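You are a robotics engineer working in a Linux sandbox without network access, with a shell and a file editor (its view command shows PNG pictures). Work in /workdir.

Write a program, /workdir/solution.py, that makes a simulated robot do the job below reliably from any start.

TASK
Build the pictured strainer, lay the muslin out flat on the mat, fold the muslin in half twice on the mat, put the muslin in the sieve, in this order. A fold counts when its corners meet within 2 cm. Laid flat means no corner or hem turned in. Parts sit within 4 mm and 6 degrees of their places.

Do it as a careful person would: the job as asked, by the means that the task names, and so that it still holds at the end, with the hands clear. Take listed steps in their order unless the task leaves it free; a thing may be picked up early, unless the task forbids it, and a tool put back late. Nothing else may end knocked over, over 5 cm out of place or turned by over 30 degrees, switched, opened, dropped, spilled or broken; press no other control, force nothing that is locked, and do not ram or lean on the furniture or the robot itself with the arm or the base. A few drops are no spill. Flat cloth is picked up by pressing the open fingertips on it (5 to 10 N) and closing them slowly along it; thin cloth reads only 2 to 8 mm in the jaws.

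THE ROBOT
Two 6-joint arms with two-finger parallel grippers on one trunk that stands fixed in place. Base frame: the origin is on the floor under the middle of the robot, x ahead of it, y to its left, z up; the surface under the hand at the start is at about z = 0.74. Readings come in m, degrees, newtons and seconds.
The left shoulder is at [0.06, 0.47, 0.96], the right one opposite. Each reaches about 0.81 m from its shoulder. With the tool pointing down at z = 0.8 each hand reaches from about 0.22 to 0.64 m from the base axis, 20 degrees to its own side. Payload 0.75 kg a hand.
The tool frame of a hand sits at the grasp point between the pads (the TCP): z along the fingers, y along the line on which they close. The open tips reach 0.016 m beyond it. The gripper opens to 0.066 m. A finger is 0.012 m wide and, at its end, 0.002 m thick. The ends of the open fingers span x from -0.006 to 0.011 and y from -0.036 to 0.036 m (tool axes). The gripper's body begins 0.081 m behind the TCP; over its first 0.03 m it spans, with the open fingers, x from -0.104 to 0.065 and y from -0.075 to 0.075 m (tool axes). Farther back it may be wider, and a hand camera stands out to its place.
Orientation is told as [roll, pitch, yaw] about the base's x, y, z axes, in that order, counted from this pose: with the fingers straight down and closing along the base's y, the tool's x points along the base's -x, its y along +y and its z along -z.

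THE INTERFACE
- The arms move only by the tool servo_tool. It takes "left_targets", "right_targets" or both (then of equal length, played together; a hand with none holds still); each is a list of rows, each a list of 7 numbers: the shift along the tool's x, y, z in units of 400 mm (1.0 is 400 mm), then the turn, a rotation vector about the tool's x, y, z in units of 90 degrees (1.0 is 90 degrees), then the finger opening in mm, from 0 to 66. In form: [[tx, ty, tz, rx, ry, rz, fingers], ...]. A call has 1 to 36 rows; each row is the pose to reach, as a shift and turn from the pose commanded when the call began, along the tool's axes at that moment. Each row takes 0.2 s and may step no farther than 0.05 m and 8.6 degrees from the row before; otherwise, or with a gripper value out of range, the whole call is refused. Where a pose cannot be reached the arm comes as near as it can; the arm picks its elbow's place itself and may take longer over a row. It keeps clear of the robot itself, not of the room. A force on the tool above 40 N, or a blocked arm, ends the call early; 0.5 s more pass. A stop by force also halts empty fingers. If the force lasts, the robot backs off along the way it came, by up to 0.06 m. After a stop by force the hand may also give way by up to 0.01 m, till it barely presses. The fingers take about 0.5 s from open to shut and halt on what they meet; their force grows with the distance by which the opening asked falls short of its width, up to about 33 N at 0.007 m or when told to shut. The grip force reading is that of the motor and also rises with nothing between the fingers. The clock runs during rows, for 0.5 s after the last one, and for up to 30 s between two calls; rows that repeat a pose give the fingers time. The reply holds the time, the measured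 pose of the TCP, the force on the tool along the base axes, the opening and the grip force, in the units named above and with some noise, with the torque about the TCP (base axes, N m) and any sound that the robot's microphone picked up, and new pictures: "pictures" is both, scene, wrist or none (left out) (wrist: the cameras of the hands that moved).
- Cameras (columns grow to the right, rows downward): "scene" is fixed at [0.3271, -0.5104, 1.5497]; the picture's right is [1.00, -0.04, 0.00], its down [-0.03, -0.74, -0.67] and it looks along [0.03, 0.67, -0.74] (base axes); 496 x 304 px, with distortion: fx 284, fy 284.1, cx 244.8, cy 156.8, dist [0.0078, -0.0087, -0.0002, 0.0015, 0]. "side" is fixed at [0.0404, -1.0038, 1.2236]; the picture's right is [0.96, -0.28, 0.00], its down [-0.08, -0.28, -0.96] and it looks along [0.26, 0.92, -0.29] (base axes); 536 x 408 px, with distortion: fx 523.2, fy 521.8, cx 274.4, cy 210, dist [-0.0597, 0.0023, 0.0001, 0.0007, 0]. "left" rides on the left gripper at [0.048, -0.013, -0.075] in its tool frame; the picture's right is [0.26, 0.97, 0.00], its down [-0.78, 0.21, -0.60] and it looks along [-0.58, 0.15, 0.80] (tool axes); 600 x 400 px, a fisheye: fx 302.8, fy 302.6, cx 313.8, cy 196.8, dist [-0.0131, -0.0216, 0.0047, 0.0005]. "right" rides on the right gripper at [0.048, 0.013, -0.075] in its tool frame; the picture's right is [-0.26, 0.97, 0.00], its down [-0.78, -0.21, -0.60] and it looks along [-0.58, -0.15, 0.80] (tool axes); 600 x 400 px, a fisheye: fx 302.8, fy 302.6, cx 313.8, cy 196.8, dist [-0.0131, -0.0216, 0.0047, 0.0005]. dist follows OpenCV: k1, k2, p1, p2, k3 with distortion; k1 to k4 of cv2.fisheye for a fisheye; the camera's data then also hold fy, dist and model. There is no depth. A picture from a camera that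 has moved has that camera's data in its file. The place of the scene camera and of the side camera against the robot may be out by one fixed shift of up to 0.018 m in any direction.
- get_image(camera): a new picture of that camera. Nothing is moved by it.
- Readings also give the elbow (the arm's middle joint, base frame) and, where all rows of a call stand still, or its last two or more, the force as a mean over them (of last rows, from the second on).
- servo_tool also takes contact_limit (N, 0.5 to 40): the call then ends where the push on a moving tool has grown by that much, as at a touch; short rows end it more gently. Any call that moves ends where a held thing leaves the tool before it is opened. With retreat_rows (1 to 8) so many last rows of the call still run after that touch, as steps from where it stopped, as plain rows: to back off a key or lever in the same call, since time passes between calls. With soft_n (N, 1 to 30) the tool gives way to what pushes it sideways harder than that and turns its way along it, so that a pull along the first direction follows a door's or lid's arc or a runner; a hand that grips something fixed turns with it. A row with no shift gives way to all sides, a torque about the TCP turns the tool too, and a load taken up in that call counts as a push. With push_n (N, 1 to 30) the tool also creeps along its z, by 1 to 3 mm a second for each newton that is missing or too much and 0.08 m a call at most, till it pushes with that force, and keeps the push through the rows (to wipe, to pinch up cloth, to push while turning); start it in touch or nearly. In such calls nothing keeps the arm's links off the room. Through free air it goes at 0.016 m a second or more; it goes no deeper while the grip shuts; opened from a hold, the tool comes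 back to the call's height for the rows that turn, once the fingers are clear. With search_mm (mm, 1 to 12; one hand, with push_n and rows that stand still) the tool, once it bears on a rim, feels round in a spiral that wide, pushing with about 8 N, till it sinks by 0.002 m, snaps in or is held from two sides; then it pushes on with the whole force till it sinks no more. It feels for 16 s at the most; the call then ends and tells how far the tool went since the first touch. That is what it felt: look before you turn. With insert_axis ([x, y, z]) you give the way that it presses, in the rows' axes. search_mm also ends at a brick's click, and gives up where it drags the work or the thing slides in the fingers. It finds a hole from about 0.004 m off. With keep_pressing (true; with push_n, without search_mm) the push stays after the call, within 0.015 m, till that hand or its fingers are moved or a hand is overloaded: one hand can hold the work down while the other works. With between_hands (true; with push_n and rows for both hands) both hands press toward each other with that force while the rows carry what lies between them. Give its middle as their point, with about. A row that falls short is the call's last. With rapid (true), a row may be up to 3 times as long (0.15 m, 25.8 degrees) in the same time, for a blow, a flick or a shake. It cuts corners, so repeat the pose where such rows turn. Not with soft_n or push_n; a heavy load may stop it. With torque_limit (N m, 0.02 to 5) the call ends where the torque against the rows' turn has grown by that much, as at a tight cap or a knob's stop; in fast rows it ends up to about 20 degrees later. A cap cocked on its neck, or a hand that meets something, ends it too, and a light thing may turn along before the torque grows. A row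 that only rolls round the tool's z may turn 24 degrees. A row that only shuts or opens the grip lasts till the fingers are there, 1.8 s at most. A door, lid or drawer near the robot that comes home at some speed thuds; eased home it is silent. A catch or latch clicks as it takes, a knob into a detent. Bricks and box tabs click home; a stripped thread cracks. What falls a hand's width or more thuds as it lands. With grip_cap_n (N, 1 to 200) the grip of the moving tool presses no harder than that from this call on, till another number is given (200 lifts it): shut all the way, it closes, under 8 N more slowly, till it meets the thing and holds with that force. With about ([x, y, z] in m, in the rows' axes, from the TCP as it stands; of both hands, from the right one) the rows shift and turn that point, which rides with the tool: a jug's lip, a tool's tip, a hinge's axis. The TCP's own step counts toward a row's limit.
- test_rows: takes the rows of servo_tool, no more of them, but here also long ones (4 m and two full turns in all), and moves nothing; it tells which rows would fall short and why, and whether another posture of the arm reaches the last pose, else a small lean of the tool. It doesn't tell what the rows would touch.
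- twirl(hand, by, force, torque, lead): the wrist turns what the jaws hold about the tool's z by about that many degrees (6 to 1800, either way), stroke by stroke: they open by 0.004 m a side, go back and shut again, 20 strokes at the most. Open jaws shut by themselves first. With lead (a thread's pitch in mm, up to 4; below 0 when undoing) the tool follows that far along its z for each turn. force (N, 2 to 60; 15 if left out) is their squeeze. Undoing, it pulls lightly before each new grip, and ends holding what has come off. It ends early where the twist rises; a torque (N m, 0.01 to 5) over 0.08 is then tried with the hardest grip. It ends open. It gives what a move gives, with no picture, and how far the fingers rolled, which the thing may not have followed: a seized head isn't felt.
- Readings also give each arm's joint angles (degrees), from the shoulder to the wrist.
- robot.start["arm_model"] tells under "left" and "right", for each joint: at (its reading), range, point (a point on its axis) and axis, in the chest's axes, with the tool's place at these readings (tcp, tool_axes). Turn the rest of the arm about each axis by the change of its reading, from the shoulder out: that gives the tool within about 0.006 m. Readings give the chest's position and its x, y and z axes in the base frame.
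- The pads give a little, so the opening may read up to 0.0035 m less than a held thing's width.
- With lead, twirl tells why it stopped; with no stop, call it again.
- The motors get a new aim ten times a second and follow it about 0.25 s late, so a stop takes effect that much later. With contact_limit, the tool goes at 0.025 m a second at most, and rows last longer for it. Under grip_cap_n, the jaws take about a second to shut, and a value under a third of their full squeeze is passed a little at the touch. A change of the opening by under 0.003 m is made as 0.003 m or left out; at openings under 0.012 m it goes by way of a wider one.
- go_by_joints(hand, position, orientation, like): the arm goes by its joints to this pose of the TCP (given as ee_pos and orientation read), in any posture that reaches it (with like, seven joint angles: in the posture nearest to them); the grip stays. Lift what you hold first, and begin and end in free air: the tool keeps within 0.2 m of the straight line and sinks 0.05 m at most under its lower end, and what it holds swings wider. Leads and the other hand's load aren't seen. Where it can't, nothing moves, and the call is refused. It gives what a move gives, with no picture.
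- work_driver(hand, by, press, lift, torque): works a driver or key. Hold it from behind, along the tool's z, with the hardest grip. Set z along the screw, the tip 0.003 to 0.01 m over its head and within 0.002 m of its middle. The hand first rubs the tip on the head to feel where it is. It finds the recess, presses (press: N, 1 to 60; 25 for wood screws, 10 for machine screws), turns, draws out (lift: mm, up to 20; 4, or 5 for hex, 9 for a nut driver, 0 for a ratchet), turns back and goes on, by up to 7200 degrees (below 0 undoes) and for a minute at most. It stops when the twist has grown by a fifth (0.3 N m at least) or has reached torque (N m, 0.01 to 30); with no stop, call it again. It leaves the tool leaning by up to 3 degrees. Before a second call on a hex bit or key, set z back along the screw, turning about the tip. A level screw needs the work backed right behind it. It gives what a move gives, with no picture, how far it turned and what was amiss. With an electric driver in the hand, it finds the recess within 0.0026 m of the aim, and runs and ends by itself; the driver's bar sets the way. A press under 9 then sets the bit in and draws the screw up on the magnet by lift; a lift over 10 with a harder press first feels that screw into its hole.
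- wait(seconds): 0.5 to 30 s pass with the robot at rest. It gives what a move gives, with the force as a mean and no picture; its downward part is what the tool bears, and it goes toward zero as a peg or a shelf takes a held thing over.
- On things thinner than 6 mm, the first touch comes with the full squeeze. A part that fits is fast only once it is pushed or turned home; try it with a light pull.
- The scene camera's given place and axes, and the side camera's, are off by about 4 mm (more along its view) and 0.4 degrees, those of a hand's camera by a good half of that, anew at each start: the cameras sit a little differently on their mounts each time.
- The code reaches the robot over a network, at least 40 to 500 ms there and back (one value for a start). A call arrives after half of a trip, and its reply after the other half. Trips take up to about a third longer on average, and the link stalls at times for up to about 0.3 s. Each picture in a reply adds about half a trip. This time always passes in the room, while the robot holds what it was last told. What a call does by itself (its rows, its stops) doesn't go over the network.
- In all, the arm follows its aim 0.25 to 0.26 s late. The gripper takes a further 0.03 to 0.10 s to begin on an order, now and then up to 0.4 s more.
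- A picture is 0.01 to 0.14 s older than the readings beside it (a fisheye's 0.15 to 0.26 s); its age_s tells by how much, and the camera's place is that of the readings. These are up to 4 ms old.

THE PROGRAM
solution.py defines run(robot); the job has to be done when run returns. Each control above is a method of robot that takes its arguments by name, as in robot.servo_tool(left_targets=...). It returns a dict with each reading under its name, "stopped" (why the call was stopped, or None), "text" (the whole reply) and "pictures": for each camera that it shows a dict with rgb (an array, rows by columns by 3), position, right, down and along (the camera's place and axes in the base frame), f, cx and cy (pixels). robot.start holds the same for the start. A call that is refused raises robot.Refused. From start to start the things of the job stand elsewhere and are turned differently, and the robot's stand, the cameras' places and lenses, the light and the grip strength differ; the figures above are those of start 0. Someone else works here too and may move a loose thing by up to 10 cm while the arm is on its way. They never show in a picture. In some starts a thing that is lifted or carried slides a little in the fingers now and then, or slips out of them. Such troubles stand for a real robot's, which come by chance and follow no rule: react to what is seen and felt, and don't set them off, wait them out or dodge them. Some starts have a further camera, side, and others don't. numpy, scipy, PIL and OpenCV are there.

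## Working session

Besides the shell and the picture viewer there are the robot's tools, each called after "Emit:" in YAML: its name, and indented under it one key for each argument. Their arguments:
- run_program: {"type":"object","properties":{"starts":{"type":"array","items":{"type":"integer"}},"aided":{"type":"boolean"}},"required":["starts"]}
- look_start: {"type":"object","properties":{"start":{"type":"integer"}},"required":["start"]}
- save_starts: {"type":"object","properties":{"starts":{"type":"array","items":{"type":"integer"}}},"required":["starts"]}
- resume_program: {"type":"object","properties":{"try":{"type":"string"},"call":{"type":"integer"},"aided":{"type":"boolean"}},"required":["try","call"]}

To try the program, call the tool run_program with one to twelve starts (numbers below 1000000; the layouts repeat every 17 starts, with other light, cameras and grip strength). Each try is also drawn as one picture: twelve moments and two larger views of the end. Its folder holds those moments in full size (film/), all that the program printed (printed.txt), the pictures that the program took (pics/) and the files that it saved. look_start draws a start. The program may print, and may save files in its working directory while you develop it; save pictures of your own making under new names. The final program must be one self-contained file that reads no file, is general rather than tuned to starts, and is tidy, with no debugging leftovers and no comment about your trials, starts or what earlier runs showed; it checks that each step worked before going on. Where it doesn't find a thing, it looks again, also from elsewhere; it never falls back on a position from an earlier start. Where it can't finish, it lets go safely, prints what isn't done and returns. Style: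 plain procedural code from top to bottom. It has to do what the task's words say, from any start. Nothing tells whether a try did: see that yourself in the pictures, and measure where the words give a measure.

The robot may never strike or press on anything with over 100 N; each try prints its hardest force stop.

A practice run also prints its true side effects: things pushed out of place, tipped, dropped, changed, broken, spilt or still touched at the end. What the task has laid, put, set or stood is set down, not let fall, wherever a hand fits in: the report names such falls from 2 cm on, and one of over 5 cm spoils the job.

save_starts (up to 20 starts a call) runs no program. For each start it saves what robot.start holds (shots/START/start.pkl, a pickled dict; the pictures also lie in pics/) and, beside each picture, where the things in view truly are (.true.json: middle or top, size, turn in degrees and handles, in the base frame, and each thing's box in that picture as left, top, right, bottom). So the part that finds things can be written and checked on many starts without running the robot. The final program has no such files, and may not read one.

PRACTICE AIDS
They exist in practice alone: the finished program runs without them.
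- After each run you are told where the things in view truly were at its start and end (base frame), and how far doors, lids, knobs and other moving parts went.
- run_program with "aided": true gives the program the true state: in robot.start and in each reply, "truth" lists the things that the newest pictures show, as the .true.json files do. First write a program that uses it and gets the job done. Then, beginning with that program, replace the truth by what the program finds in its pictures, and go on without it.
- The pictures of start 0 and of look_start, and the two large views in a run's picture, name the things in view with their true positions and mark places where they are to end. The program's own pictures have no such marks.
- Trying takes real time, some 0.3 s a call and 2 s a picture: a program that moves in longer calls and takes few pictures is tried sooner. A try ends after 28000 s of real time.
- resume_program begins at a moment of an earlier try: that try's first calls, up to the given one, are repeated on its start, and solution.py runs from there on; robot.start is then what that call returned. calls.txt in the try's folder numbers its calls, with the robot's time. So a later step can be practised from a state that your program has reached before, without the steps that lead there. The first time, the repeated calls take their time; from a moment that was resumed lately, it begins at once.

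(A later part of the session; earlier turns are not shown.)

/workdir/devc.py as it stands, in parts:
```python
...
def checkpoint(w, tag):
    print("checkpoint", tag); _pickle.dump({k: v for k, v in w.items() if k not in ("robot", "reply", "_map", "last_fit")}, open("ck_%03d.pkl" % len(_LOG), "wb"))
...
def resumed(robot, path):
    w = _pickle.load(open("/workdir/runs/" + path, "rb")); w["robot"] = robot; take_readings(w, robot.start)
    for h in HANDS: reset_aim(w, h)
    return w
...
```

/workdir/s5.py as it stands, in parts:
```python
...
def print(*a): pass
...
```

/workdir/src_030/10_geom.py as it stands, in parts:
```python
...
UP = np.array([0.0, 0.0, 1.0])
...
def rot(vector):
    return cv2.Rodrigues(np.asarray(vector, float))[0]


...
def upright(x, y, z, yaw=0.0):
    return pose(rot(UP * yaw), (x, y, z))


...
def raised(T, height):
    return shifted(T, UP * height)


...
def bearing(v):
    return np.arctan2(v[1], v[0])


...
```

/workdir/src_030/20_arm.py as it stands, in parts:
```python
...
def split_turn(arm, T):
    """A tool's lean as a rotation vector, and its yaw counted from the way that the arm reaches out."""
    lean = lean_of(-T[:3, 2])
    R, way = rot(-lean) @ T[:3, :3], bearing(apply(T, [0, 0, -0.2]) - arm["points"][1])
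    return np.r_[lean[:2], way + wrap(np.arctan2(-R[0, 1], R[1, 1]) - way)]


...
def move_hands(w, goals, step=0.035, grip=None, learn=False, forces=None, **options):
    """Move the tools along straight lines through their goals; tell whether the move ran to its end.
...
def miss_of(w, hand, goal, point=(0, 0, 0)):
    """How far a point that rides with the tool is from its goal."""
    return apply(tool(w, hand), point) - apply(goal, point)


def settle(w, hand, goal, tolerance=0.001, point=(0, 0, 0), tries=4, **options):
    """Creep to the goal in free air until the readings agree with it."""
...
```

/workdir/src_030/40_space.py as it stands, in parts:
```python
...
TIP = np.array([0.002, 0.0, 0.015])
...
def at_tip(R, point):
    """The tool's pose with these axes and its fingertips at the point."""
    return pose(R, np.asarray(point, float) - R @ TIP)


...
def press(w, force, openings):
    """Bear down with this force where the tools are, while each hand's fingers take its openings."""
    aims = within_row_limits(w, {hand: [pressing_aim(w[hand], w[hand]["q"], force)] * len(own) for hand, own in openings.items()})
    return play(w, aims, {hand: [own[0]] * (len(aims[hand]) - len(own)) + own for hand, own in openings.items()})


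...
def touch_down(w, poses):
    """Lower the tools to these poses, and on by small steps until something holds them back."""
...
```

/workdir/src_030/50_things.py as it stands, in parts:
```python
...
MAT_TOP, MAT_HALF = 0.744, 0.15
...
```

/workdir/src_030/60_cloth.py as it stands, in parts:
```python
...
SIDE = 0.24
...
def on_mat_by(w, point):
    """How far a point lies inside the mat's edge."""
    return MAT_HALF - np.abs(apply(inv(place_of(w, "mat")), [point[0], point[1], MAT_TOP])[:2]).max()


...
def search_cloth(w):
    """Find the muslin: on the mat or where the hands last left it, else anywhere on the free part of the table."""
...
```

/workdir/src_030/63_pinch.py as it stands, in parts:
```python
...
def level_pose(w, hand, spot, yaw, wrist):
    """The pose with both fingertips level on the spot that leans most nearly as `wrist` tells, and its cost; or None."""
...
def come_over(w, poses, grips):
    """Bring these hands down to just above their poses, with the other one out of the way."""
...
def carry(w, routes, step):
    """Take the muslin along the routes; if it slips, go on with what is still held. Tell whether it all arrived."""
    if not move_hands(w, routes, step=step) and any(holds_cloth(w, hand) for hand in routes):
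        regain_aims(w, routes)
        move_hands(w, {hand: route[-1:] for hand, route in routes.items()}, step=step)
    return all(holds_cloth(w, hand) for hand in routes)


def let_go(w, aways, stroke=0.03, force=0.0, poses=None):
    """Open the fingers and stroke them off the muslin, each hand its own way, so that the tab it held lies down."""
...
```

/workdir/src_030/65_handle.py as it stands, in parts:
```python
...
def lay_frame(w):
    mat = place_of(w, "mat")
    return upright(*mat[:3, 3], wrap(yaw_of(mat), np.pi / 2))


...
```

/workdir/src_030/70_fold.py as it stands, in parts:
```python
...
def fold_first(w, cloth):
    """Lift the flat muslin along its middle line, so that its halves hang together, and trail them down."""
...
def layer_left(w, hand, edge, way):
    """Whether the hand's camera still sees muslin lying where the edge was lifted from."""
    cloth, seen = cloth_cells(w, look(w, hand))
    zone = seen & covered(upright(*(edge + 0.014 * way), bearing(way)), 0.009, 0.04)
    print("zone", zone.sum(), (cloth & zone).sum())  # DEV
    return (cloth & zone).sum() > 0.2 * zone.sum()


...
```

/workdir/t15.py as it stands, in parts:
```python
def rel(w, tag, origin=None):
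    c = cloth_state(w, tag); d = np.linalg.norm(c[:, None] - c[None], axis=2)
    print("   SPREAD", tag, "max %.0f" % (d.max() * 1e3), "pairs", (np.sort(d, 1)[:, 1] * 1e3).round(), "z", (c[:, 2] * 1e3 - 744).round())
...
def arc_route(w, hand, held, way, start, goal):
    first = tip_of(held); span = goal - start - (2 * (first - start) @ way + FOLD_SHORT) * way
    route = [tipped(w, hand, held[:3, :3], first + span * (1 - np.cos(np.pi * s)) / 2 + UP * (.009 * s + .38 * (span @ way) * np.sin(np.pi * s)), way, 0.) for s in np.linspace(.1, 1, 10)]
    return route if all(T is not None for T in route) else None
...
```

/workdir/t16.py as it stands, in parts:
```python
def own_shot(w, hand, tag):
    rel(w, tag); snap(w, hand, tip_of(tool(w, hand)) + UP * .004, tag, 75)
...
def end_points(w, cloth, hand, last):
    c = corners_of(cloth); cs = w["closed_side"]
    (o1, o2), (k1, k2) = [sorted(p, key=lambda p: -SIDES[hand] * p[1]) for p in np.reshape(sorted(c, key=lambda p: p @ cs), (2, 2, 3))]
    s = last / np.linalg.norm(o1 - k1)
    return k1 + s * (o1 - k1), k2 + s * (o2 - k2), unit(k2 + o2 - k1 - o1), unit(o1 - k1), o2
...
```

```bash
cd /workdir; cat devc.py dev.py mk t15.py t16.py
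```

```text
LAYOUT = {(0.409, 0.009): 0, (0.404, 0.049): 1, (0.41, 0.046): 2, (0.428, 0.028): 3, (0.417, 0.051): 4, (0.396, 0.011): 5, (0.397, 0.057): 6, (0.42, 0.081): 7, (0.381, 0.051): 8, (0.424, 0.059): 9, (0.388, 0.019): 10, (0.423, 0.035): 11, (0.439, 0.06): 12, (0.403, 0.031): 13, (0.408, 0.027): 14, (0.409, 0.026): 15, (0.433, 0.051): 16}
rad = np.radians
def truth(w, name):
    return [t for t in w["reply"].get("truth", []) if t["name"] == name and "centre" in t]
MAT_SHAPE = lambda e: silhouette(rectangle(.15, .15, 0, BLUER, .01), .004, e)
def cloth_state(w, tag=""):
    for t in truth(w, "muslin"):
        c = np.array(t["own_corners"]); w["true_corners"] = c; w["open"] = t.get("lies_open")
        print("  cloth", tag, t["own_corners"], t.get("lies_open"), t.get("top_z"), np.linalg.norm(c - np.roll(c, -1, 0), axis=1).round(3))
        return c
    print("  cloth", tag, "not in view"); return w["true_corners"]

def show_map(w, views, cloth, tr=(), box=(.18, .7, -.36, .26)):
    col = np.zeros(MAP_XY.shape[:2] + (3,)); n = np.zeros(MAP_XY.shape[:2])
    for v in views:
        c, s = overhead(v, .745); col += c * s[..., None]; n += s
    im = np.ascontiguousarray((col / np.maximum(n, 1)[..., None]).clip(0, 255).astype(np.uint8))
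    P = lambda p: tuple(np.round((np.asarray(p[:2]) - MAP_START) / CELL).astype(int)[::-1].tolist())
    if cloth:
        for p in cloth['outline']: cv2.circle(im, P(p), 0, (255, 0, 0))
        for j in jutting_points(cloth):
            cv2.line(im, P(j['point']), P(j['point'] + .02 * heading(j['inward'])), (0, 160, 0), 1); cv2.circle(im, P(j['point']), int(2 + 6 * j['likeness']), (0, 160, 0), 1)
    for t in tr:
        if t['name'] == 'muslin':
            for c in t['own_corners']: cv2.drawMarker(im, P(c), (255, 0, 255), cv2.MARKER_TILTED_CROSS, 7)
    w["_map"] = (im, P, box, "%.2f" % cloth['share'] if cloth else '-')
def save_map(w, marks=(), text=""):
    im, P, box, t = w.pop("_map"); im = im.copy()
    for p in marks: cv2.line(im, P(p[0]), P(p[1]), (0, 0, 255), 5)
    a, b = P([box[0], box[2]]), P([box[1], box[3]])
    im = np.ascontiguousarray(im[a[1]:b[1], a[0]:b[0]][::-1, ::-1]); cv2.putText(im, "%d: %s %s" % (len(_LOG), t, text), (4, 18), 0, .55, (255, 0, 0), 2)
    cv2.imwrite("map_%03d.png" % len(_LOG), im[..., ::-1])
_find_cloth = find_cloth
def find_cloth(w, views):
    c = _find_cloth(w, views); show_map(w, views, c, w["reply"].get("truth", [])); return c
_pinch = pinch
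def pinch(w, grasps):
    if "_map" in w: save_map(w, [[apply(g["pose"], TIP + [0, s * opening_for(g) / 2000, 0]) for s in (-1, 1)] for g in grasps.values()])
    r = _pinch(w, grasps); cloth_state(w, "pinched"); return r
def checkpoint(w, tag):
    print("checkpoint", tag); _pickle.dump({k: v for k, v in w.items() if k not in ("robot", "reply", "_map", "last_fit")}, open("ck_%03d.pkl" % len(_LOG), "wb"))
def aided_start(robot):
    w = new_world(robot); w["chance"] = np.random.default_rng(int(robot.start["left_ee_pos"][0] * 1e4)); w["true_corners"] = None
    mat, base = truth(w, "mat")[0], truth(w, "strainer base")[0]; sv = [t for t in truth(w, "sieve") if t["centre"][2] > .75][0]; w["var"] = LAYOUT[tuple(mat["centre"][:2])]
    for hand in HANDS: reset_aim(w, hand)
    assume(w, "mat", upright(*mat["centre"][:2], .744, wrap(rad(mat["yaw"]), np.pi / 2)), .0004, .0004, .005)
    w["blocks"]["strainer"] = (upright(*base["centre"][:2], .868, rad(base["yaw"])), .122, .096)
    w["blocks"]["sieve"] = (upright(*base["centre"][:2], .892, rad(base["yaw"])), .088, .088)
    m = place_of(w, "mat")[:3, 3]; w["cloth_limit"] = base["centre"][1] - .125
    for v in watch(w, {h: watch_pose(w, h, m, SIDES[h] * 1.0, .33, .55) for h in HANDS}): observe(w, v, "mat", mat_shape)
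    for v in watch(w, {h: watch_pose(w, h, m, -SIDES[h] * 1.75, .4, .42) for h in HANDS}): observe(w, v, "mat", mat_shape)
    feel_height(w, {h: hold_pose(w, h, apply(lay_frame(w), [-.03, SIDES[h] * .1, 0]), yaw_of(lay_frame(w))) for h in HANDS}, MAT_TOP)
    w["held_at"] = []; w["doubled"] = False; w["true_sieve"] = sv
    return w

def resumed(robot, path):
    w = _pickle.load(open("/workdir/runs/" + path, "rb")); w["robot"] = robot; take_readings(w, robot.start)
    for h in HANDS: reset_aim(w, h)
    return w
_SHOTS = []
def snap(w, hand, point, tag, size=70, view=None):
    v = view or look(w, hand); u = pixels(v, np.array(point))
    im = cv2.resize(cv2.getRectSubPix(v["rgb"], (2 * size, 2 * size), tuple(map(float, u))), (220, 220), interpolation=cv2.INTER_CUBIC)
    im = np.ascontiguousarray((255 * (im[::-1, ::-1] / 255.) ** 1.5).astype(np.uint8)); cv2.putText(im, tag, (3, 14), 0, .5, (255, 0, 0), 1); _SHOTS.append(im)
    M = np.zeros((220 * ((len(_SHOTS) + 7) // 8), 1760, 3), np.uint8)
    for k, i in enumerate(_SHOTS): M[k // 8 * 220:k // 8 * 220 + 220, k % 8 * 220:k % 8 * 220 + 220] = i
    cv2.imwrite("snaps.png", M[..., ::-1])

def variant():
    import os
    for k in range(99):
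        try: os.close(os.open("/workdir/lock/%d" % k, os.O_CREAT | os.O_EXCL)); print("variant", k, _time.time()); return k
        except FileExistsError: pass

def see(w, target):
    cloth = look_at_cloth(w, target); cloth_state(w, "seen %.2f" % cloth["share"])
    corners, miss = four_sides(cloth); gaps = corner_gaps(cloth)[1]
    print("quad", miss, side_lengths(corners), "gaps", (gaps * 1e3).round())
    return cloth, corners, miss, gaps

TRUE_NAME = {"base": "strainer base", "dish": "drip dish", "can": "catch can", "hopper": "tin hopper", "sieve": "sieve", "mat": "mat", **dict.fromkeys(POSTS, "strainer post")}
def part_state(w, name, tag, held=None):
    T = tool(w, "left") @ held if held is not None else place_of(w, name); th = THINGS[name]
    c = apply(T, [0, 0, (th["above"] - th["below"]) / 2]); b = truth(w, "strainer base"); ts = truth(w, TRUE_NAME[name])
    if not ts: print("  true", name, tag, "not in view"); return
    t = min(ts, key=lambda t: np.linalg.norm(t["centre"] - c))
    if b: w["true_base"] = b[0]
    b = w["true_base"]; B = upright(*b["centre"][:2], .756, rad(b["yaw"])); own = place_of(w, "base"); own = upright(*own[:3, 3], yaw_of(B) + wrap(yaw_of(own) - yaw_of(B), np.pi))
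    print("  true", name, tag, "in base", (apply(inv(B), t["centre"]) * 1e3).round(1), "yaw", wrap(rad(t["yaw"] - b["yaw"]), th["period"] or 7).round(3), "tilt", t.get("tilt"), "believed", (apply(inv(own), c) * 1e3).round(1), "tilt", np.degrees(np.arccos(min(T[2, 2], 1))).round(1), "base", b["centre"], b["yaw"])

# ---- development wrapper
import pickle as _pickle, traceback as _tb, time as _time, builtins as _b
_LOG = []
_OUT = []
_NOW = {"t": 0}
def print(*a):
    _OUT.append("[%3d %5.1f] " % (len(_LOG), _NOW["t"]) + " ".join(str(np.round(x, 4)) if isinstance(x, (np.ndarray, float)) else str(x) for x in a))
def _strip(r):
    r = dict(r); r["pictures"] = {c: {k: v for k, v in p.items() if k != "rgb"} for c, p in r.get("pictures", {}).items()}
    return r
class _Rec:
    def __init__(s, robot): s.r = robot; s.start = robot.start; s.Refused = robot.Refused
    def __getattr__(s, name):
        def call(**k):
            try: r = getattr(s.r, name)(**k)
            except s.Refused as e:
                _LOG.append((name, k, {"refused": str(e)})); print("REFUSED", name, str(e)); raise
            _LOG.append((name, k, _strip(r))); _NOW["t"] = r.get("t", _NOW["t"])
            if r.get("stopped"): print("stopped:", r["stopped"])
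            return r
        return call
_run = run
def run(robot):
    np.set_printoptions(precision=4, suppress=True, linewidth=200)
    t0 = _time.time(); c0 = _time.process_time()
    try: _run(_Rec(robot))
    except Exception: _OUT.append(_tb.format_exc()); _b.print(_OUT[-1][-400:])
    _pickle.dump((_strip(robot.start), _LOG), open("log.pkl", "wb"))
    open("log.txt", "w").write("\n".join(_OUT) + "\n")
    _b.print("wall %.0f cpu %.0f" % (_time.time() - t0, _time.process_time() - c0), _OUT[-1][-150:] if _OUT else "")
#!/bin/bash
cat src/[1-8]*.py devc.py "$@" dev.py > solution.py && python3 -c "import ast;ast.parse(open('solution.py').read())"

def rel(w, tag, origin=None):
    c = cloth_state(w, tag); d = np.linalg.norm(c[:, None] - c[None], axis=2)
    print("   SPREAD", tag, "max %.0f" % (d.max() * 1e3), "pairs", (np.sort(d, 1)[:, 1] * 1e3).round(), "z", (c[:, 2] * 1e3 - 744).round())
def tipped(w, hand, R, point, way, angle):
    for own in np.arange(angle, -0.9, -0.05):
        T = at_tip(rot(np.cross(UP, way) * own) @ R, point)
        if fits(w, hand, T, 0.004): return T
def arc_route(w, hand, held, way, start, goal):
    first = tip_of(held); span = goal - start - (2 * (first - start) @ way + FOLD_SHORT) * way
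    route = [tipped(w, hand, held[:3, :3], first + span * (1 - np.cos(np.pi * s)) / 2 + UP * (.009 * s + .38 * (span @ way) * np.sin(np.pi * s)), way, 0.) for s in np.linspace(.1, 1, 10)]
    return route if all(T is not None for T in route) else None
def shot(w, other, p, tag):
    rel(w, tag); snap(w, other, p, tag, 55)
def scoop_shut(w, grasps):
    touch_down(w, {hand: grasp["pose"] for hand, grasp in grasps.items()})
    press(w, PINCH_PUSH, {hand: [opening_for(grasp)] for hand, grasp in grasps.items()})
    goals, grips = {}, {}
    for hand, grasp in grasps.items():
        grips[hand] = [*np.linspace(opening_for(grasp), 13.0, 6), 0.0, 0.0, 0.0]
        sunk = miss_of(w, hand, grasp["pose"], TIP)[2]
        goals[hand] = [raised(closing_pose(grasp, grip), sunk) for grip in grips[hand][1:7]]
    move_hands(w, goals, step=0.012, grip=grips, forces=dict.fromkeys(grasps, -PINCH_PUSH * UP))
    for h, g in grasps.items(): print('shut', h, w[h]['opening'], miss_of(w, h, g["held"], TIP) * 1e3, w[h]['force'])
def fold_slide(w, cloth, hand, first=.014, last=.072):
    other = [h for h in HANDS if h != hand][0]; c = corners_of(cloth); cs = w["closed_side"]
    (o1, o2), (k1, k2) = [sorted(p, key=lambda p: -SIDES[hand] * p[1]) for p in np.reshape(sorted(c, key=lambda p: p @ cs), (2, 2, 3))]
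    v = unit(o1 - k1); way = unit(k2 + o2 - k1 - o1); s = last / np.linalg.norm(o1 - k1)
    start, goal = k1 + s * (o1 - k1), k2 + s * (o2 - k2)
    g = min(grasps_at(w, hand, k1 + first * v, way, SCOOP), key=lambda g: g["cost"])
    held = shifted(g["held"], (last - first) * v); route = arc_route(w, hand, held, way, start, goal)
    print("slide", hand, k1, start, goal, np.degrees(split_turn(w[hand], g["pose"])).round(), np.degrees(split_turn(w[hand], route[-1])).round())
    eye = watch_pose(w, other, start, 0., .36, .6)
    travel(w, {hand: raised(g["pose"], .08), other: eye}, {hand: [raised(g["pose"], .014)], other: [eye]}, grip={hand: [28.], other: [OPEN]}, learn=True)
    scoop_shut(w, {hand: g}); move(w, hand, raised(g["held"], .005), step=.005, grip=0.); print("lifted", w[hand]["opening"], miss_of(w, hand, g["held"], TIP) * 1e3); shot(w, other, start, "scooped")
    set_grips(w, [hand], 13.); move(w, hand, raised(held, .004), step=.008); print("slid", miss_of(w, hand, held, TIP) * 1e3); shot(w, other, start, "slid")
    set_grips(w, [hand], 0.); carry(w, {hand: route[:3]}, .014); print("lifted", w[hand]["opening"]); shot(w, other, start, "lifted")
    eye = watch_pose(w, other, goal, 0., .3, .8)
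    travel(w, {other: eye if eye is not None and clearance(w, {other: eye, hand: route[-1]}) > .01 else park(w, other)})
    carry(w, {hand: route[3:]}, .014); settle(w, hand, route[-1], 0.002, TIP, 1); print("turned", miss_of(w, hand, route[-1], TIP) * 1e3); shot(w, other, goal, "down")
    let_go(w, {hand: way}, .03, poses={hand: route[-1]}); shot(w, other, goal, "released")
    return other, o2, k2, way, v
def close_ups(w, hand, corner, inward):
    for turn, dist, least in ((0., .13, 0.), (1.2, .13, .4)):
        T = watch_pose(w, hand, corner + .015 * inward + UP * .02, turn, dist, least, ahead=.35)
        if T is not None: watch(w, {hand: T})
def run(robot):
    w = resumed(robot, "032_start5/ck_016.pkl"); var = variant()
    cloth = search_cloth(w)
    other, o2, k2, way, v = fold_slide(w, cloth, "right")
    inward = unit(-way - .5 * v)
    opts = grasps_at(w, other, o2 - .012 * v, -way, SMOOTHING)
    smooth_corners(w, {other: min(opts, key=lambda g: g["cost"])}); rel(w, "smoothed")
    close_ups(w, other, o2, inward); checkpoint(w, "quarter")

def own_shot(w, hand, tag):
    rel(w, tag); snap(w, hand, tip_of(tool(w, hand)) + UP * .004, tag, 75)
def sweep(w, hand, g, push, steps, tag):
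    sunk = miss_of(w, hand, g["pose"], TIP)[2]
    for grip in steps:
        T = raised(closing_pose(g, grip), sunk)
        move_hands(w, {hand: [T]}, step=.004, grip=grip, forces={hand: -push * UP}); print("at", grip, w[hand]["opening"], miss_of(w, hand, T, TIP) * 1e3, w[hand]["force"]); own_shot(w, hand, "%s %d" % (tag, grip))
def end_points(w, cloth, hand, last):
    c = corners_of(cloth); cs = w["closed_side"]
    (o1, o2), (k1, k2) = [sorted(p, key=lambda p: -SIDES[hand] * p[1]) for p in np.reshape(sorted(c, key=lambda p: p @ cs), (2, 2, 3))]
    s = last / np.linalg.norm(o1 - k1)
    return k1 + s * (o1 - k1), k2 + s * (o2 - k2), unit(k2 + o2 - k1 - o1), unit(o1 - k1), o2
def run(robot):
    global SCOOP_TILT
    w = resumed(robot, "032_start5/ck_016.pkl"); var = variant(); hand = "right"
    cloth = search_cloth(w); start, goal, way, v, o2 = end_points(w, cloth, hand, .07)
    style, SCOOP_TILT, push = [((-.008, .027, .027), .02, 11.)][var]
    g = min(grasps_at(w, hand, start, way, style), key=lambda g: g["cost"])
    print("start", start, way); come_over(w, {hand: g["pose"]}, {hand: [opening_for(g)]})
    touch_down(w, {hand: g["pose"]}); press(w, push, {hand: [opening_for(g)]}); own_shot(w, hand, "pressed")
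    sweep(w, hand, g, push, (29., 25., 21., 17., 13., 0.), "a")
    route = arc_route(w, hand, g["held"], way, start, goal)
    carry(w, {hand: route[:1]}, .014); own_shot(w, hand, "up1"); carry(w, {hand: route[1:3]}, .014); own_shot(w, hand, "up3")
```

```bash
cd /workdir; cat src/20_arm.py
```

```text
# ---------------------------------------------------------------- arms

JOINTS = [0, 1, 3, 4, 5, 6]
OPEN = 66.0
STIFFNESS = np.degrees([4.2, 4.2, 3.8, 2.2, 2.2, 2.2])


def chain(arm, q):
    """The tool's pose at the joint angles q, and its Jacobian."""
    T, points, axes = np.eye(4), [], []
    for axis, point, turn in zip(arm["axes"], arm["points"], q - arm["at"]):
        points.append(apply(T, point))
        axes.append(T[:3, :3] @ axis)
        R = rot(axis * turn)
        T = T @ pose(R, point - R @ point)
    T = T @ arm["tool"]
    return T, np.c_[np.cross(axes, T[:3, 3] - np.array(points)), axes].T


def solve_joints(arm, T, q):
    """Joint angles near q that put the tool at T, or None."""
    for _ in range(40):
        now, J = chain(arm, q)
        miss = np.r_[T[:3, 3] - now[:3, 3], rotvec(T[:3, :3] @ now[:3, :3].T)]
        if np.abs(miss).max() < 2e-6:
            return q
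        step = np.linalg.solve(J.T @ J + 1e-7 * np.eye(6), J.T @ miss)
        q = q + step * min(1.0, 0.3 / np.abs(step).max())
        q[2] = max(q[2], np.radians(13.0))
    return None


def fresh_joints(arm, T):
    """Joint angles for T with the elbow up and the wrist bent down, or None."""
    side = SIDES[arm["hand"]]
    way = bearing(apply(T, [0, 0, -0.2]) - arm["points"][1])
    roll = wrap(np.arctan2(-T[0, 1], T[1, 1]) - way)
    return solve_joints(arm, T, np.array([-side * way, 0.3, 1.3, 0.0, 1.3, side * roll]))


def reachable(arm, T):
    q = fresh_joints(arm, T)
    return (q is not None and q[2] > np.radians(30.0) and q[4] > np.radians(15.0)
            and bool(np.all((q > arm["range"][:, 0] + 0.1) & (q < arm["range"][:, 1] - 0.1))))


def within_reach(arm, T):
    """T, drawn toward the shoulder if the arm is too short for it."""
    span = apply(T, [0, 0, -0.2]) - arm["points"][1]
    return shifted(T, -unit(span) * max(np.linalg.norm(span) - 0.598, 0.0))


def new_arm(start, hand):
    model, chest = start["arm_model"][hand], np.array(start["chest position"])
    axes = rot(rotvec(np.array(model["tool_axes"]).T @ DOWN)) @ DOWN
    return {"hand": hand, "at": np.radians(model["at"])[JOINTS], "range": np.radians(model["range"])[JOINTS],
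            "axes": unit(np.array(model["axis"])[JOINTS]), "points": np.array(model["point"])[JOINTS] + chest,
            "tool": pose(axes, np.array(model["tcp"]) + chest),
            "trim": np.zeros((2, 6)), "load": 0.0, "grip": OPEN, "lost_aim": True}


def take_readings(w, reply):
    w["reply"] = reply
    for hand in HANDS:
        arm = w[hand]
        roll, pitch, yaw = np.radians(reply[hand + "_orientation"])
        arm["read"] = pose(tool_axes(yaw, pitch, roll), reply[hand + "_ee_pos"])
        coarse = np.radians(reply[hand + "_joint angles"])[JOINTS]
        fine = solve_joints(arm, arm["read"], coarse)
        arm["q"] = fine if fine is not None and np.abs(fine - coarse).max() < 0.02 else coarse
        arm["opening"] = reply[hand + "_opening"]
        arm["force"] = np.array(reply.get(hand + "_mean force", reply[hand + "_wrist_force"]))


def arm_errors(w, hand, state=None):
    """What the filter holds of an arm: its joints' errors, its camera mount's error, and its height error."""
    own = (w["state"] if state is None else state)[13 * HANDS.index(hand):]
    return own[:6], own[6:12], own[12]


def tool(w, hand, q=None, state=None):
    """Where the tool truly is at these joint readings."""
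    joints, _, height = arm_errors(w, hand, state)
    return raised(chain(w[hand], (w[hand]["q"] if q is None else q) + joints)[0], height)


def readings_for(w, hand, T, near):
    """The joint readings at which the tool truly is at T."""
    joints, _, height = arm_errors(w, hand)
    q = solve_joints(w[hand], within_reach(w[hand], raised(T, -height)), near + joints)
    if q is None:
        raise GiveUp("the %s arm cannot reach %s" % (hand, np.round(T[:3, 3], 2)))
    return q - joints


def reset_aim(w, hand):
    """Stay in place by an absolute command, after which the arm's aim is known again."""
    arm = w[hand]
    q = arm["q"] - softness(arm, arm["q"])[0]
    aim = chain(arm, q)[0]
    R = aim[:3, :3] @ DOWN
    angles = np.degrees([np.arctan2(R[2, 1], R[2, 2]), -np.arcsin(R[2, 0]), np.arctan2(R[1, 0], R[0, 0])])
    try:
        take_readings(w, w["robot"].go_by_joints(hand=hand, position=aim[:3, 3].tolist(), orientation=angles.tolist(),
                                                 like=np.insert(np.degrees(q), 2, 0.0).tolist()))
    except w["robot"].Refused:
        return
    arm["aim"], arm["lost_aim"] = aim, False


def regain_aims(w, hands):
    for hand in hands:
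        if w[hand]["lost_aim"]:
            reset_aim(w, hand)


def play(w, aims, grips, **options):
    """Send each hand's list of aims and openings; tell whether they all ran."""
    count = len(next(iter(aims.values())))
    for first in range(0, count, 36):
        rows = {}
        for hand in aims:
            steps = [to6(inv(w[hand]["aim"]) @ T) for T in aims[hand][first:first + 36]]
            rows[hand + "_targets"] = [[*map(float, v[:3] / 0.4), *map(float, v[3:] / (np.pi / 2)), float(g)]
                                       for v, g in zip(steps, grips[hand][first:])]
        shown = options.get("pictures", "none") if first + 36 >= count else "none"
        reply = w["robot"].servo_tool(**rows, **{**options, "pictures": shown})
        take_readings(w, reply)
        for hand in aims:
            arm = w[hand]
            arm["aim"], arm["grip"] = aims[hand][:first + 36][-1], grips[hand][:first + 36][-1]
            if reply["stopped"] or "push_n" in options or hand + " hand out of reach" in reply["text"]:
                arm["aim"], arm["lost_aim"] = arm["read"], True
            if reply["stopped"]:
                arm["grip"] = grips[hand][0]
        if reply["stopped"]:
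            return False
    return True


def split_turn(arm, T):
    """A tool's lean as a rotation vector, and its yaw counted from the way that the arm reaches out."""
    lean = lean_of(-T[:3, 2])
    R, way = rot(-lean) @ T[:3, :3], bearing(apply(T, [0, 0, -0.2]) - arm["points"][1])
    return np.r_[lean[:2], way + wrap(np.arctan2(-R[0, 1], R[1, 1]) - way)]


def turn_between(arm, A, B):
    return np.linalg.norm(split_turn(arm, B) - split_turn(arm, A))


def swung(arm, A, B, share):
    """A pose on the way from A to B, turning the way round that the wrist allows."""
    turn = split_turn(arm, A) * (1 - share) + split_turn(arm, B) * share
    return pose(rot([turn[0], turn[1], 0.0]) @ tool_axes(turn[2]), A[:3, 3] + (B[:3, 3] - A[:3, 3]) * share)


def lay_path(w, starts, goals, step):
    """Cut the straight lines through each hand's goals into rows, the same number for all hands."""
    paths = {hand: [starts[hand]] for hand in goals}
    for leg in range(len(next(iter(goals.values())))):
        ends = {hand: (paths[hand][-1], goals[hand][leg]) for hand in goals}
        count = max(max(np.linalg.norm(B[:3, 3] - A[:3, 3]) / step, turn_between(w[hand], A, B) / min(0.125, step * 6))
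                    for hand, (A, B) in ends.items())
        count = max(int(np.ceil(count)), 1)
        for hand, (A, B) in ends.items():
            paths[hand] += [swung(w[hand], A, B, k / count) for k in range(1, count + 1)]
    for path in paths.values():
        path.insert(-1, between(path[-2], path[-1], 0.7))
    return paths


def softness(arm, q):
    """How far each joint sags under gravity, and how far it trails its aim because of friction."""
    shoulder, elbow, wrist = -chain(arm, q)[1][2, [1, 2, 4]]
    torque = 19.1 * shoulder - 7.6 * elbow - 7.2 * wrist + arm["load"] * shoulder
    sag = np.array([0.0, 0.1 + 0.19 * torque, 0.25, 0.0, 0.05, 0.0])
    drag = np.array([0.12, 0.48 + 0.096 * abs(torque), 0.46, 0.08, 0.26, 0.11])
    return np.radians(sag), np.radians(drag)


def lead_friction(w, hand, path, force):
    """Aims that make the joints follow the path in spite of their friction, and the ways they turn last."""
    arm = w[hand]
    q, slack, way, angles, ways = arm["q"], arm["q"], np.zeros(6), [], []
    for T in path:
        q = readings_for(w, hand, T, q)
        moving = np.abs(q - slack) > 0.001
        way = np.where(moving, np.sign(q - slack), way)
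        slack = np.where(moving, q - way * 0.001, slack)
        angles.append(q)
        ways.append(way)
    ways[0] = ways[1]
    aims = []
    for q, turning in zip(angles + [angles[-1]] * 2, ways + [way, 0 * way]):
        sag, drag = softness(arm, q)
        trim = arm["trim"].mean(0) + turning * (arm["trim"][1] - arm["trim"][0]) / 2
        push = force @ chain(arm, q)[1][:3] / STIFFNESS
        aims.append(chain(arm, q - sag + turning * drag + trim + push)[0])
    return aims, angles[-1], way


def pressing_aim(arm, q, force):
    """The aim that makes the tool, when it rests on something at the joint readings q, bear down with this force."""
    sag, drag = softness(arm, q)
    torques = -force * chain(arm, q)[1][2]
    return chain(arm, q - sag + torques / STIFFNESS + 0.5 * drag * (np.arange(6) == 1))[0]


def within_row_limits(w, aims):
    """Put in extra rows wherever a step is too long for one."""
    out = {hand: [w[hand]["aim"]] for hand in aims}
    for row in range(len(next(iter(aims.values())))):
        sizes = [to6(inv(out[hand][-1]) @ aims[hand][row]) for hand in aims]
        count = 1 + int(max(max(np.linalg.norm(v[:3]) / 0.048, np.linalg.norm(v[3:]) / 0.145) for v in sizes))
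        for hand in aims:
            last = out[hand][-1]
            out[hand] += [between(last, aims[hand][row], k / count) for k in range(1, count + 1)]
    return {hand: rows[1:] for hand, rows in out.items()}


def move_hands(w, goals, step=0.035, grip=None, learn=False, forces=None, **options):
    """Move the tools along straight lines through their goals; tell whether the move ran to its end.

    `grip` is one opening, or each hand's openings in the last rows; `forces` is what each hand exerts on the way."""
    paths = lay_path(w, {hand: tool(w, hand) for hand in goals}, goals, step)
    plans = {hand: lead_friction(w, hand, paths[hand], forces[hand] if forces else np.zeros(3)) for hand in goals}
    aims = within_row_limits(w, {hand: plans[hand][0] for hand in goals})
    lasts = grip if isinstance(grip, dict) else {hand: [w[hand]["grip"] if grip is None else grip] for hand in goals}
    grips = {hand: ([lasts[hand][0]] * len(aims[hand]) + lasts[hand])[-len(aims[hand]):] for hand in goals}
    done = play(w, aims, grips, **options)
    for hand, (_, wanted, way) in plans.items():
        arm = w[hand]
        if done and learn and not arm["lost_aim"]:
            limit = 0.6 * softness(arm, wanted)[1] + 0.001
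            arm["trim"] = np.clip(arm["trim"] + 0.5 * (wanted - arm["q"]) * np.array([way < 0, way > 0]), -limit, limit)
    return done


def move(w, hand, *goals, **options):
    return move_hands(w, {hand: list(goals)}, **options)


def miss_of(w, hand, goal, point=(0, 0, 0)):
    """How far a point that rides with the tool is from its goal."""
    return apply(tool(w, hand), point) - apply(goal, point)


def settle(w, hand, goal, tolerance=0.001, point=(0, 0, 0), tries=4, **options):
    """Creep to the goal in free air until the readings agree with it."""
    for _ in range(tries):
        miss = miss_of(w, hand, goal, point)
        if np.linalg.norm(miss * [1, 1, 0.5]) < tolerance:
            return True
        move(w, hand, goal, step=0.008, learn=True, **options)
    return False


def set_grips(w, hands, opening, **options):
    """Change the opening while the arms stand still."""
    return play(w, {hand: [w[hand]["aim"]] * 2 for hand in hands}, dict.fromkeys(hands, [opening] * 2), **options)
```

```bash
cd /workdir; cat src/40_space.py; cat t12.py t14.py; grep -n "^def " src/10_geom.py src/45_map.py src/52_find.py src/55_build.py | sed 's/.*def //' | tr '\n' ' '
```

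```text
# ---------------------------------------------------------------- room to move

TIP = np.array([0.002, 0.0, 0.015])
HAND_BALLS = np.array([[0.003, 0, -0.015, 0.016], [0.003, -0.02, -0.05, 0.024], [0.003, 0.02, -0.05, 0.024],
                       [0, -0.052, -0.088, 0.028], [0, 0, -0.088, 0.03], [0, 0.052, -0.088, 0.028],
                       [0.045, 0, -0.086, 0.024], [-0.05, 0, -0.13, 0.026], [-0.092, 0, -0.122, 0.03],
                       [0, 0, -0.13, 0.042], [0, 0, -0.17, 0.04], [0, 0, -0.2, 0.04]])
PLATFORM = (upright(-0.122, 0.0, 0.84), 0.3, 0.6)


def at_tip(R, point):
    """The tool's pose with these axes and its fingertips at the point."""
    return pose(R, np.asarray(point, float) - R @ TIP)


def tip_of(T):
    return apply(T, TIP)


def outward(w, hand, point):
    return bearing(np.asarray(point) - w[hand]["points"][1])


def arm_balls(w, hand, T):
    """Balls (x, y, z, radius) that cover the hand at T and its forearm."""
    shoulder, wrist = w[hand]["points"][1], apply(T, [0, 0, -0.2])
    span = wrist - shoulder
    rise = np.sqrt(max(0.303 ** 2 - span @ span / 4, 0.0))
    elbow = shoulder + span / 2 + rise * unit(UP - unit(span) * unit(span)[2])
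    forearm = wrist + np.linspace(0.15, 1.0, 6)[:, None] * (elbow - wrist)
    return np.vstack([np.c_[apply(T, HAND_BALLS[:, :3]), HAND_BALLS[:, 3]], np.c_[forearm, np.full(6, 0.045)]])


def room_left(balls, blocks):
    """The least gap between the balls and upright blocks, each given as (pose of its top, half length, half width)."""
    gaps = [balls[3:, 2] - balls[3:, 3] - TABLE]
    for top, half_x, half_y in [*blocks, PLATFORM]:
        local = apply(inv(top), balls[:, :3])
        beyond = np.c_[np.abs(local[:, :2]) - [half_x, half_y], local[:, 2]]
        gaps.append(np.linalg.norm(np.maximum(beyond, 0), axis=1) - balls[:, 3])
    return min(gap.min() for gap in gaps)


def gap_between(a, b):
    return (np.linalg.norm(a[:, None, :3] - b[None, :, :3], axis=2) - a[:, None, 3] - b[None, :, 3]).min()


def fits(w, hand, T, margin=0.012):
    """Whether the arm can hold the tool at T with joints to spare, clear of what stands on the table."""
    if np.linalg.norm(apply(T, [0, 0, -0.2]) - w[hand]["points"][1]) > 0.585:
        return False
    return room_left(arm_balls(w, hand, T), w["blocks"].values()) > margin and reachable(w[hand], T)


def hold_pose(w, hand, point, yaw, pitch=0.0, margin=0.012):
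    """The pose that fits with the fingertips at the point, leaning least from this yaw and pitch; or None."""
    way = outward(w, hand, point)
    for lean in np.radians(np.arange(0, 66, 5)):
        for turn in (0.0, np.pi, 0.8, -0.8, 2.3, -2.3) if 0 < lean < 0.55 else (0.0,):
            T = at_tip(rot(heading(way + turn - np.pi / 2) * lean) @ tool_axes(yaw, pitch), point)
            if fits(w, hand, T, margin):
                return T
    return None


def watch_pose(w, hand, target, turn, distance, least=0.0, ahead=0.3):
    """A pose that fits, from which the hand's camera looks down on the target as steeply as it can."""
    way = outward(w, hand, target)
    in_tool = w[hand]["mount"][:3, 3] + distance * np.array([-np.sin(ahead), 0.0, np.cos(ahead)])
    for lean in np.arange(least, 1.1, 0.07):
        R = rot(heading(way - np.pi / 2) * lean) @ tool_axes(way + turn, ahead)
        T = pose(R, np.asarray(target, float) - R @ in_tool)
        if fits(w, hand, T, 0.03):
            return T
    return None


def park(w, hand):
    return pose(tool_axes(-SIDES[hand] * 1.3, -0.2), [0.32, SIDES[hand] * 0.33, 1.05])


def clearance(w, poses):
    """The least gap that the hands, at these poses or where they are, leave to each other and to what stands there."""
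    balls = [arm_balls(w, hand, poses[hand] if hand in poses else tool(w, hand)) for hand in HANDS]
    return min(gap_between(*balls), *(room_left(own, w["blocks"].values()) for own in balls))


def tightest(w, starts, route):
    paths, still = lay_path(w, starts, route, 0.04), {hand: tool(w, hand) for hand in HANDS}
    return min(clearance(w, {**still, **dict(zip(paths, poses))}) for poses in zip(*paths.values()))


def travel(w, goals, then=None, **options):
    """Take the hands to their goals through free air, by a detour if the straight way is too tight."""
    regain_aims(w, goals)
    starts = {hand: tool(w, hand) for hand in goals}
    enough, routes = min(0.02, clearance(w, goals) - 0.002, clearance(w, starts) - 0.002), []
    for aside, up in ((0, 0), (0.04, 0), (0, 0.06), (0.08, 0), (0.06, 0.08), (0.12, 0.04), (0, 0.16), (0.12, 0.16)):
        route = {hand: [shifted(T, [0, SIDES[hand] * aside, up]) for T in (starts[hand], goal) if aside or up] + [goal]
                 for hand, goal in goals.items()}
        routes.append((tightest(w, starts, route), route))
        if routes[-1][0] >= enough:
            break
    route = max(routes, key=lambda pair: pair[0])[1]
    if max(r[0] for r in routes) < enough: print("TIGHT", max(r[0] for r in routes))  # DEV
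    return move_hands(w, {hand: route[hand] + (then[hand] if then else []) for hand in goals}, **{"step": 0.042, **options})


def learn_touch(w, hand, height, doubt=0.0007):
    """Update the filter with the fingertips being at this height."""
    def tip_height(state):
        return tip_of(tool(w, hand, state=state))[2]

    J = np.array([tip_height(w["state"] + 1e-6 * d) - tip_height(w["state"]) for d in np.eye(len(w["state"]))]) / 1e-6
    gain = w["doubt"] @ J / (J @ w["doubt"] @ J + doubt ** 2)
    print("touch", hand, (tip_height(w["state"]) - height) * 1e3, np.sqrt(J @ w["doubt"] @ J) * 1e3)  # DEV
    w["state"] = w["state"] + gain * (height - tip_height(w["state"]))
    w["doubt"] = w["doubt"] - np.outer(gain, J @ w["doubt"])


def press(w, force, openings):
    """Bear down with this force where the tools are, while each hand's fingers take its openings."""
    aims = within_row_limits(w, {hand: [pressing_aim(w[hand], w[hand]["q"], force)] * len(own) for hand, own in openings.items()})
    return play(w, aims, {hand: [own[0]] * (len(aims[hand]) - len(own)) + own for hand, own in openings.items()})


def watch(w, poses):
    """Go to these poses with open fingers and take a view from each."""
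    if not travel(w, poses, grip=OPEN, pictures="wrist"):
        rise(w, poses, 0.06)
        travel(w, poses, grip=OPEN, pictures="wrist")
    pictures = w["reply"]["pictures"]
    return [make_view(w, hand, pictures[hand]) if hand in pictures else look(w, hand) for hand in poses]


def rise(w, hands, height, **options):
    return move_hands(w, {hand: [raised(tool(w, hand), height)] for hand in hands}, **options)


def touch_down(w, poses):
    """Lower the tools to these poses, and on by small steps until something holds them back."""
    goals = {hand: raised(T, -0.003) for hand, T in poses.items()}
    for _ in range(8):
        move_hands(w, {hand: [T] for hand, T in goals.items()}, step=0.005)
        print("down", *[(h, round(miss_of(w, h, T, TIP)[2] * 1e3, 1), w[h]["force"][2]) for h, T in goals.items()])  # DEV
        goals = {hand: raised(T, -0.004) for hand, T in goals.items() if miss_of(w, hand, T, TIP)[2] < 0.002}
        if not goals:
            break


def feel_height(w, spots, height):
    """Touch a bare surface of known height with the shut fingertips, to learn where these are."""
    travel(w, {hand: raised(T, 0.07) for hand, T in spots.items()}, {hand: [raised(T, 0.018)] for hand, T in spots.items()},
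           grip=0.0, learn=True)
    touch_down(w, {hand: raised(T, 0.009) for hand, T in spots.items()})
    press(w, 6.0, dict.fromkeys(spots, [0.0] * 2))
    for hand in spots:
        learn_touch(w, hand, height)
    rise(w, spots, 0.07)
def run(robot):
    w = aided_start(robot); w["_built"] = False; w["_var"] = w["var"]; cloth_trials(w, w["var"])

def rel(w, tag, origin=None):
    c = cloth_state(w, tag); d = np.linalg.norm(c[:, None] - c[None], axis=2)
    print("   SPREAD", tag, "max %.0f" % (d.max() * 1e3), "pairs", (np.sort(d, 1)[:, 1] * 1e3).round(), *([] if origin is None else ["from tip", ((c - origin) * 1e3).round().tolist()]))
def strip_places(w):
    return [lay_frame(w) @ upright(0, 0, 0, np.pi / 2)]
_middle_routes = middle_routes
def middle_routes(w, hand, spot, middle, way, swing, end):
    return _middle_routes(w, hand, spot, middle, way, swing, end) if way[0] * w["_trail"] > 0 else []
def centre_route(w, hand, grasp, cs, swing, side, middle, droop):
    spot = tip_of(grasp["held"]); axis = np.cross(cs, UP); R = grasp["held"][:3, :3]
    trail = side * rot(UP * swing) @ axis; end = middle + .075 * trail
    over = end - 0.225 * trail
    stages = [(spot + UP * .06, 0., 0.), (spot - .02 * cs + UP * .13, .4, 0.), ((spot + over) / 2 + UP * .19, .8, .5), (over + UP * .185, 1., 1.), (end - .19 * trail + UP * .135, 1., 1.), (end - .05 * trail + UP * .04, 1., 1.), (end + UP * .008, 1., 1.)]
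    route = [at_tip(rot(UP * swing * t) @ rot(axis * droop * s) @ R, p) for p, s, t in stages]
    yaws = [split_turn(w[hand], T)[2] for T in [grasp["held"]] + route]
    return (route, trail) if np.abs(np.diff(yaws)).max() < 2 and all(fits(w, hand, T, .003) for T in route[::-1]) else (None, None)
def fold_centre(w, cloth, half=.026, inset=.012, droop=.785):
    corners = corners_of(cloth); cs = w["closed_side"]
    a, b = sorted(corners, key=lambda p: p @ cs)[2:]; al = unit(b - a); cs = np.cross(UP, al) * np.sign(np.cross(UP, al) @ cs)
    spot = (a + b) / 2 - inset * cs; style = (.001, .001 + 2 * half, .001 + half); opts = []; mat = place_of(w, "mat")[:3, 3]
    for hand in HANDS:
        for lean in (0., .2, -.2):
            for g in grasps_at(w, hand, spot - style[2] * al, al, style, -lean * cs):
                for swing in np.radians(np.arange(-150, 151, 30)):
                    for side in (1, -1):
                        r, trail = centre_route(w, hand, g, cs, swing, side, mat, droop)
                        if r: opts.append((g["cost"] + (hand == "right") + .3 * abs(swing), hand, g, r, trail, swing))
    _, hand, g, r, trail, swing = min(opts, key=lambda o: o[0]); other = [h for h in HANDS if h != hand][0]
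    print("centre", len(opts), hand, np.degrees(split_turn(w[hand], g["pose"])).round(), trail, cs, spot, "swing", np.degrees(swing))
    if not pinch(w, {hand: g}): return
    eye = watch_pose(w, other, mat + UP * .08, 0., .4, .9)
    if eye is not None and min(clearance(w, {other: eye, hand: T}) for T in r) > .01: travel(w, {other: eye}, grip=OPEN)
    for k, T in enumerate(r):
        carry(w, {hand: [T]}, .018); rel(w, "stage %d" % k, tip_of(tool(w, hand))); snap(w, other, tip_of(T) * [1, 1, .5] + UP * .372, "s%d" % k, 120)
    w["closed_corner"] = trail
    let_go(w, {hand: trail}, 0.024)
def run(robot):
    global MIDDLE_RIDGE
    w = resumed(robot, "023_start5/ck_049n.pkl"); w["on_mat"] = True; w["found"] = {"mat"}
    w["_trail"] = -1; MIDDLE_RIDGE = (.001, .057, .029)
    cloth = search_cloth(w)
    fold_first(w, cloth); cloth = search_cloth(w); rel(w, "fold1"); checkpoint(w, "strip")
    fold_centre(w, cloth); cloth = search_cloth(w); rel(w, "fold2"); checkpoint(w, "quarter")
rot(vector): rotvec(R): pose(R=np.eye(3), p=(0, 0, 0)): inv(T): apply(T, points): from6(v): to6(T): upright(x, y, z, yaw=0.0): shifted(T, shift): raised(T, height): yaw_of(T): lean_of(axis): wrap(angle, period=2 * np.pi): unit(v): heading(angle): bearing(v): tool_axes(yaw=0.0, pitch=0.0, roll=0.0): between(A, B, share): spread(*sigmas): overhead(view, z): covered(T, half_x, half_y): tidy(mask, opening=2, closing=2): patches(mask): without_surroundings(w, view, above=TABLE, spared=None): levelled(T): tilt_of(T): note_block(w, name, margin=0.0): beyond_block(block, points): spot(w, view, name, seen_at=None, **limits): view_of(w, target, turn, distance=0.32, ahead=0.62, hand="left"): learn_from_landmarks(w, view): vacant(w, name, T): locate(w, name, views, z, height=0.001, tilt=0.0): survey(w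): find_again(w, name): recheck(w, name, distance=0.32): grasps_of(w, name): finger_room(w, T, opening): seat_of(w, job, turn): choose_grasp(w, job): last_view(w): take(w, name, grip): holds(w, name): release(w, name): pose_in_hand(w, view, name, gripped): footprint(name, place, step=0.01): way_over(w, name, start, seat): hide_held(w, view, name, held): aim_afresh(w, job, gripped): lower_in(w, job, goal, foot): move_holding(w, name, *goals, **options): put_back(w, name, route): bring(w, job, gripped, turn): sits(w, job): fit_part(w, job): build_strainer(w): 
```

```bash
cd /workdir; cat > t17.py <<'EOF'

OVERHANG = .017
def strip_places(w):
    return [lay_frame(w) @ upright(0, SIDE / 2 + .001 - MAT_HALF - OVERHANG, 0, np.pi / 2)]
_middle_routes = middle_routes
def middle_routes(w, hand, spot, middle, way, swing, end):
    return _middle_routes(w, hand, spot, middle, way, swing, end) if way[0] < 0 else []
def ledge_pose(R, pin, way, opening):
    tilt = np.interp(opening, [13., 24., 36.], [0., .17, .13]); turn = rot(np.cross(way, UP) * tilt)
    return at_tip(turn @ R, pin - opening / 2000 * (turn @ way))
def ledge_scoop(w, hand, start, way, inner=.027, push=8., stepwise=False):
    pin = start + inner * way + UP * .001
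    R = min(filter(None, (level_pose(w, hand, pin, bearing(way) + f, np.zeros(3)) for f in (-np.pi / 2, np.pi / 2))), key=lambda o: o[0])[1][:3, :3]
    first = 1000 * inner + 9; T = ledge_pose(R, pin, way, first)
    come_over(w, {hand: T}, {hand: [first]}); touch_down(w, {hand: T}); press(w, push, {hand: [first]})
    print("pressed", miss_of(w, hand, T, TIP) * 1e3, w[hand]["force"], "overhang", -on_mat_by(w, start))
    sunk = miss_of(w, hand, T, TIP)[2]; grips = [*np.linspace(first, 13., 7)[1:], 0.]
    goals = [raised(ledge_pose(R, pin, way, g), sunk) for g in grips]
    if stepwise:
        own_shot(w, hand, "pressed")
        for g, T in zip(grips, goals):
            move_hands(w, {hand: [T]}, step=.012, grip=g, forces={hand: -push * UP}); print("at", g, w[hand]["opening"], miss_of(w, hand, T, TIP) * 1e3, w[hand]["force"]); own_shot(w, hand, "%d" % g)
    else:
        move_hands(w, {hand: goals}, step=.03, grip={hand: grips + [0.] * 2}, forces={hand: -push * UP})
    print("shut", w[hand]["opening"], miss_of(w, hand, goals[-1], TIP) * 1e3)
    return ledge_pose(R, pin, way, 0.)
def run(robot):
    global MIDDLE_RIDGE
    w = resumed(robot, "023_start5/ck_049n.pkl"); w["on_mat"] = True; w["found"] = {"mat"}; hand = "right"
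    MIDDLE_RIDGE = (.001, .057, .029)
    cloth = search_cloth(w)
    fold_first(w, cloth); cloth = search_cloth(w); rel(w, "fold1"); checkpoint(w, "strip")
    start, goal, way, v, o2 = end_points(w, cloth, hand, .072); print("start", start, goal)
    held = ledge_scoop(w, hand, start, way, stepwise=True)
    route = arc_route(w, hand, held, way, start, goal)
    carry(w, {hand: route[:1]}, .014); own_shot(w, hand, "up1"); carry(w, {hand: route[1:3]}, .014); own_shot(w, hand, "up3"); print("left?", layer_left(w, hand, start, way), w[hand]["opening"]); checkpoint(w, "lifted")
    carry(w, {hand: route[3:]}, .014); settle(w, hand, route[-1], 0.002, TIP, 1); print("turned", miss_of(w, hand, route[-1], TIP) * 1e3, np.degrees(split_turn(w[hand], route[-1])).round()); own_shot(w, hand, "down"); checkpoint(w, "down")
    let_go(w, {hand: way}, .03, poses={hand: route[-1]}); own_shot(w, hand, "released")
    cloth = search_cloth(w); rel(w, "fold2"); checkpoint(w, "quarter")
EOF
./mk t15.py t16.py t17.py; rm -f lock/*
```

```text
(no output)
```

Emit:
resume_program:
  try: "023_start5"
  call: 49
  aided: true

```text
start 5: the program ran to its end; ended at 252 s after 47 calls; force stops 0; side effects: none; picture: runs/035_start5/film.png
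truly, at the start (base frame, m): strainer base middle [0.332, 0.385, 0.748], turned -89.0 degrees; drip dish middle [0.584, 0.542, 0.76], turned -94.0 degrees; catch can middle [0.504, 0.583, 0.774], turned -94.0 degrees; strainer post middle [0.528, 0.697, 0.81], turned -94.0 degrees; strainer post middle [0.525, 0.652, 0.81], turned -94.0 degrees; strainer post middle [0.588, 0.692, 0.81], turned -94.0 degrees; strainer post middle [0.585, 0.647, 0.81], turned -94.0 degrees; tin hopper middle [0.314, 0.655, 0.784], turned -90.0 degrees; sieve middle [0.532, 0.363, 0.757], turned -87.0 degrees; muslin middle [0.555, -0.253, 0.754], its own corners [[0.544, -0.183, 0.741], [0.49, -0.228, 0.741], [0.584, -0.291, 0.767], [0.629, -0.221, 0.741]], 22% lying open; mat top [0.396, 0.011, 0.744], turned -77.0 degrees; sieve top [0.532, 0.363, 0.744], turned -87.0 degrees; mat middle [0.396, 0.011, 0.742], turned -77.0 degrees; hopper board middle [0.314, 0.655, 0.772], turned -90.0 degrees; yellow t-shirt middle [0.542, 0.881, 0.773], its own corners (two of the hem, then the upper outer ends) [[0.557, 0.925, 0.741], [0.562, 0.87, 0.741], [0.561, 0.782, 0.741], [0.491, 0.926, 0.741]], the middle of its top edge [0.54, 0.851, 0.797], 19% lying open
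truly, at the end (base frame, m): strainer base middle [0.332, 0.385, 0.748], turned -89.0 degrees; drip dish middle [0.584, 0.542, 0.76], turned -94.0 degrees; catch can middle [0.504, 0.583, 0.774], turned -94.0 degrees; strainer post middle [0.528, 0.697, 0.81], turned -94.0 degrees; strainer post middle [0.525, 0.652, 0.81], turned -94.0 degrees; strainer post middle [0.588, 0.692, 0.81], turned -94.0 degrees; strainer post middle [0.585, 0.647, 0.81], turned -94.0 degrees; tin hopper middle [0.314, 0.655, 0.784], turned -90.0 degrees; sieve middle [0.532, 0.363, 0.757], turned -87.0 degrees; muslin middle [0.374, 0.034, 0.749], its own corners [[0.416, 0.097, 0.763], [0.407, 0.103, 0.745], [0.405, 0.109, 0.746], [0.402, 0.101, 0.753]], 25% lying open; mat top [0.393, 0.021, 0.744], turned -76.0 degrees; sieve top [0.532, 0.363, 0.744], turned -87.0 degrees; mat middle [0.393, 0.021, 0.742], turned -76.0 degrees
wall 450 cpu 3 [ 47 251.9] checkpoint quarter
```

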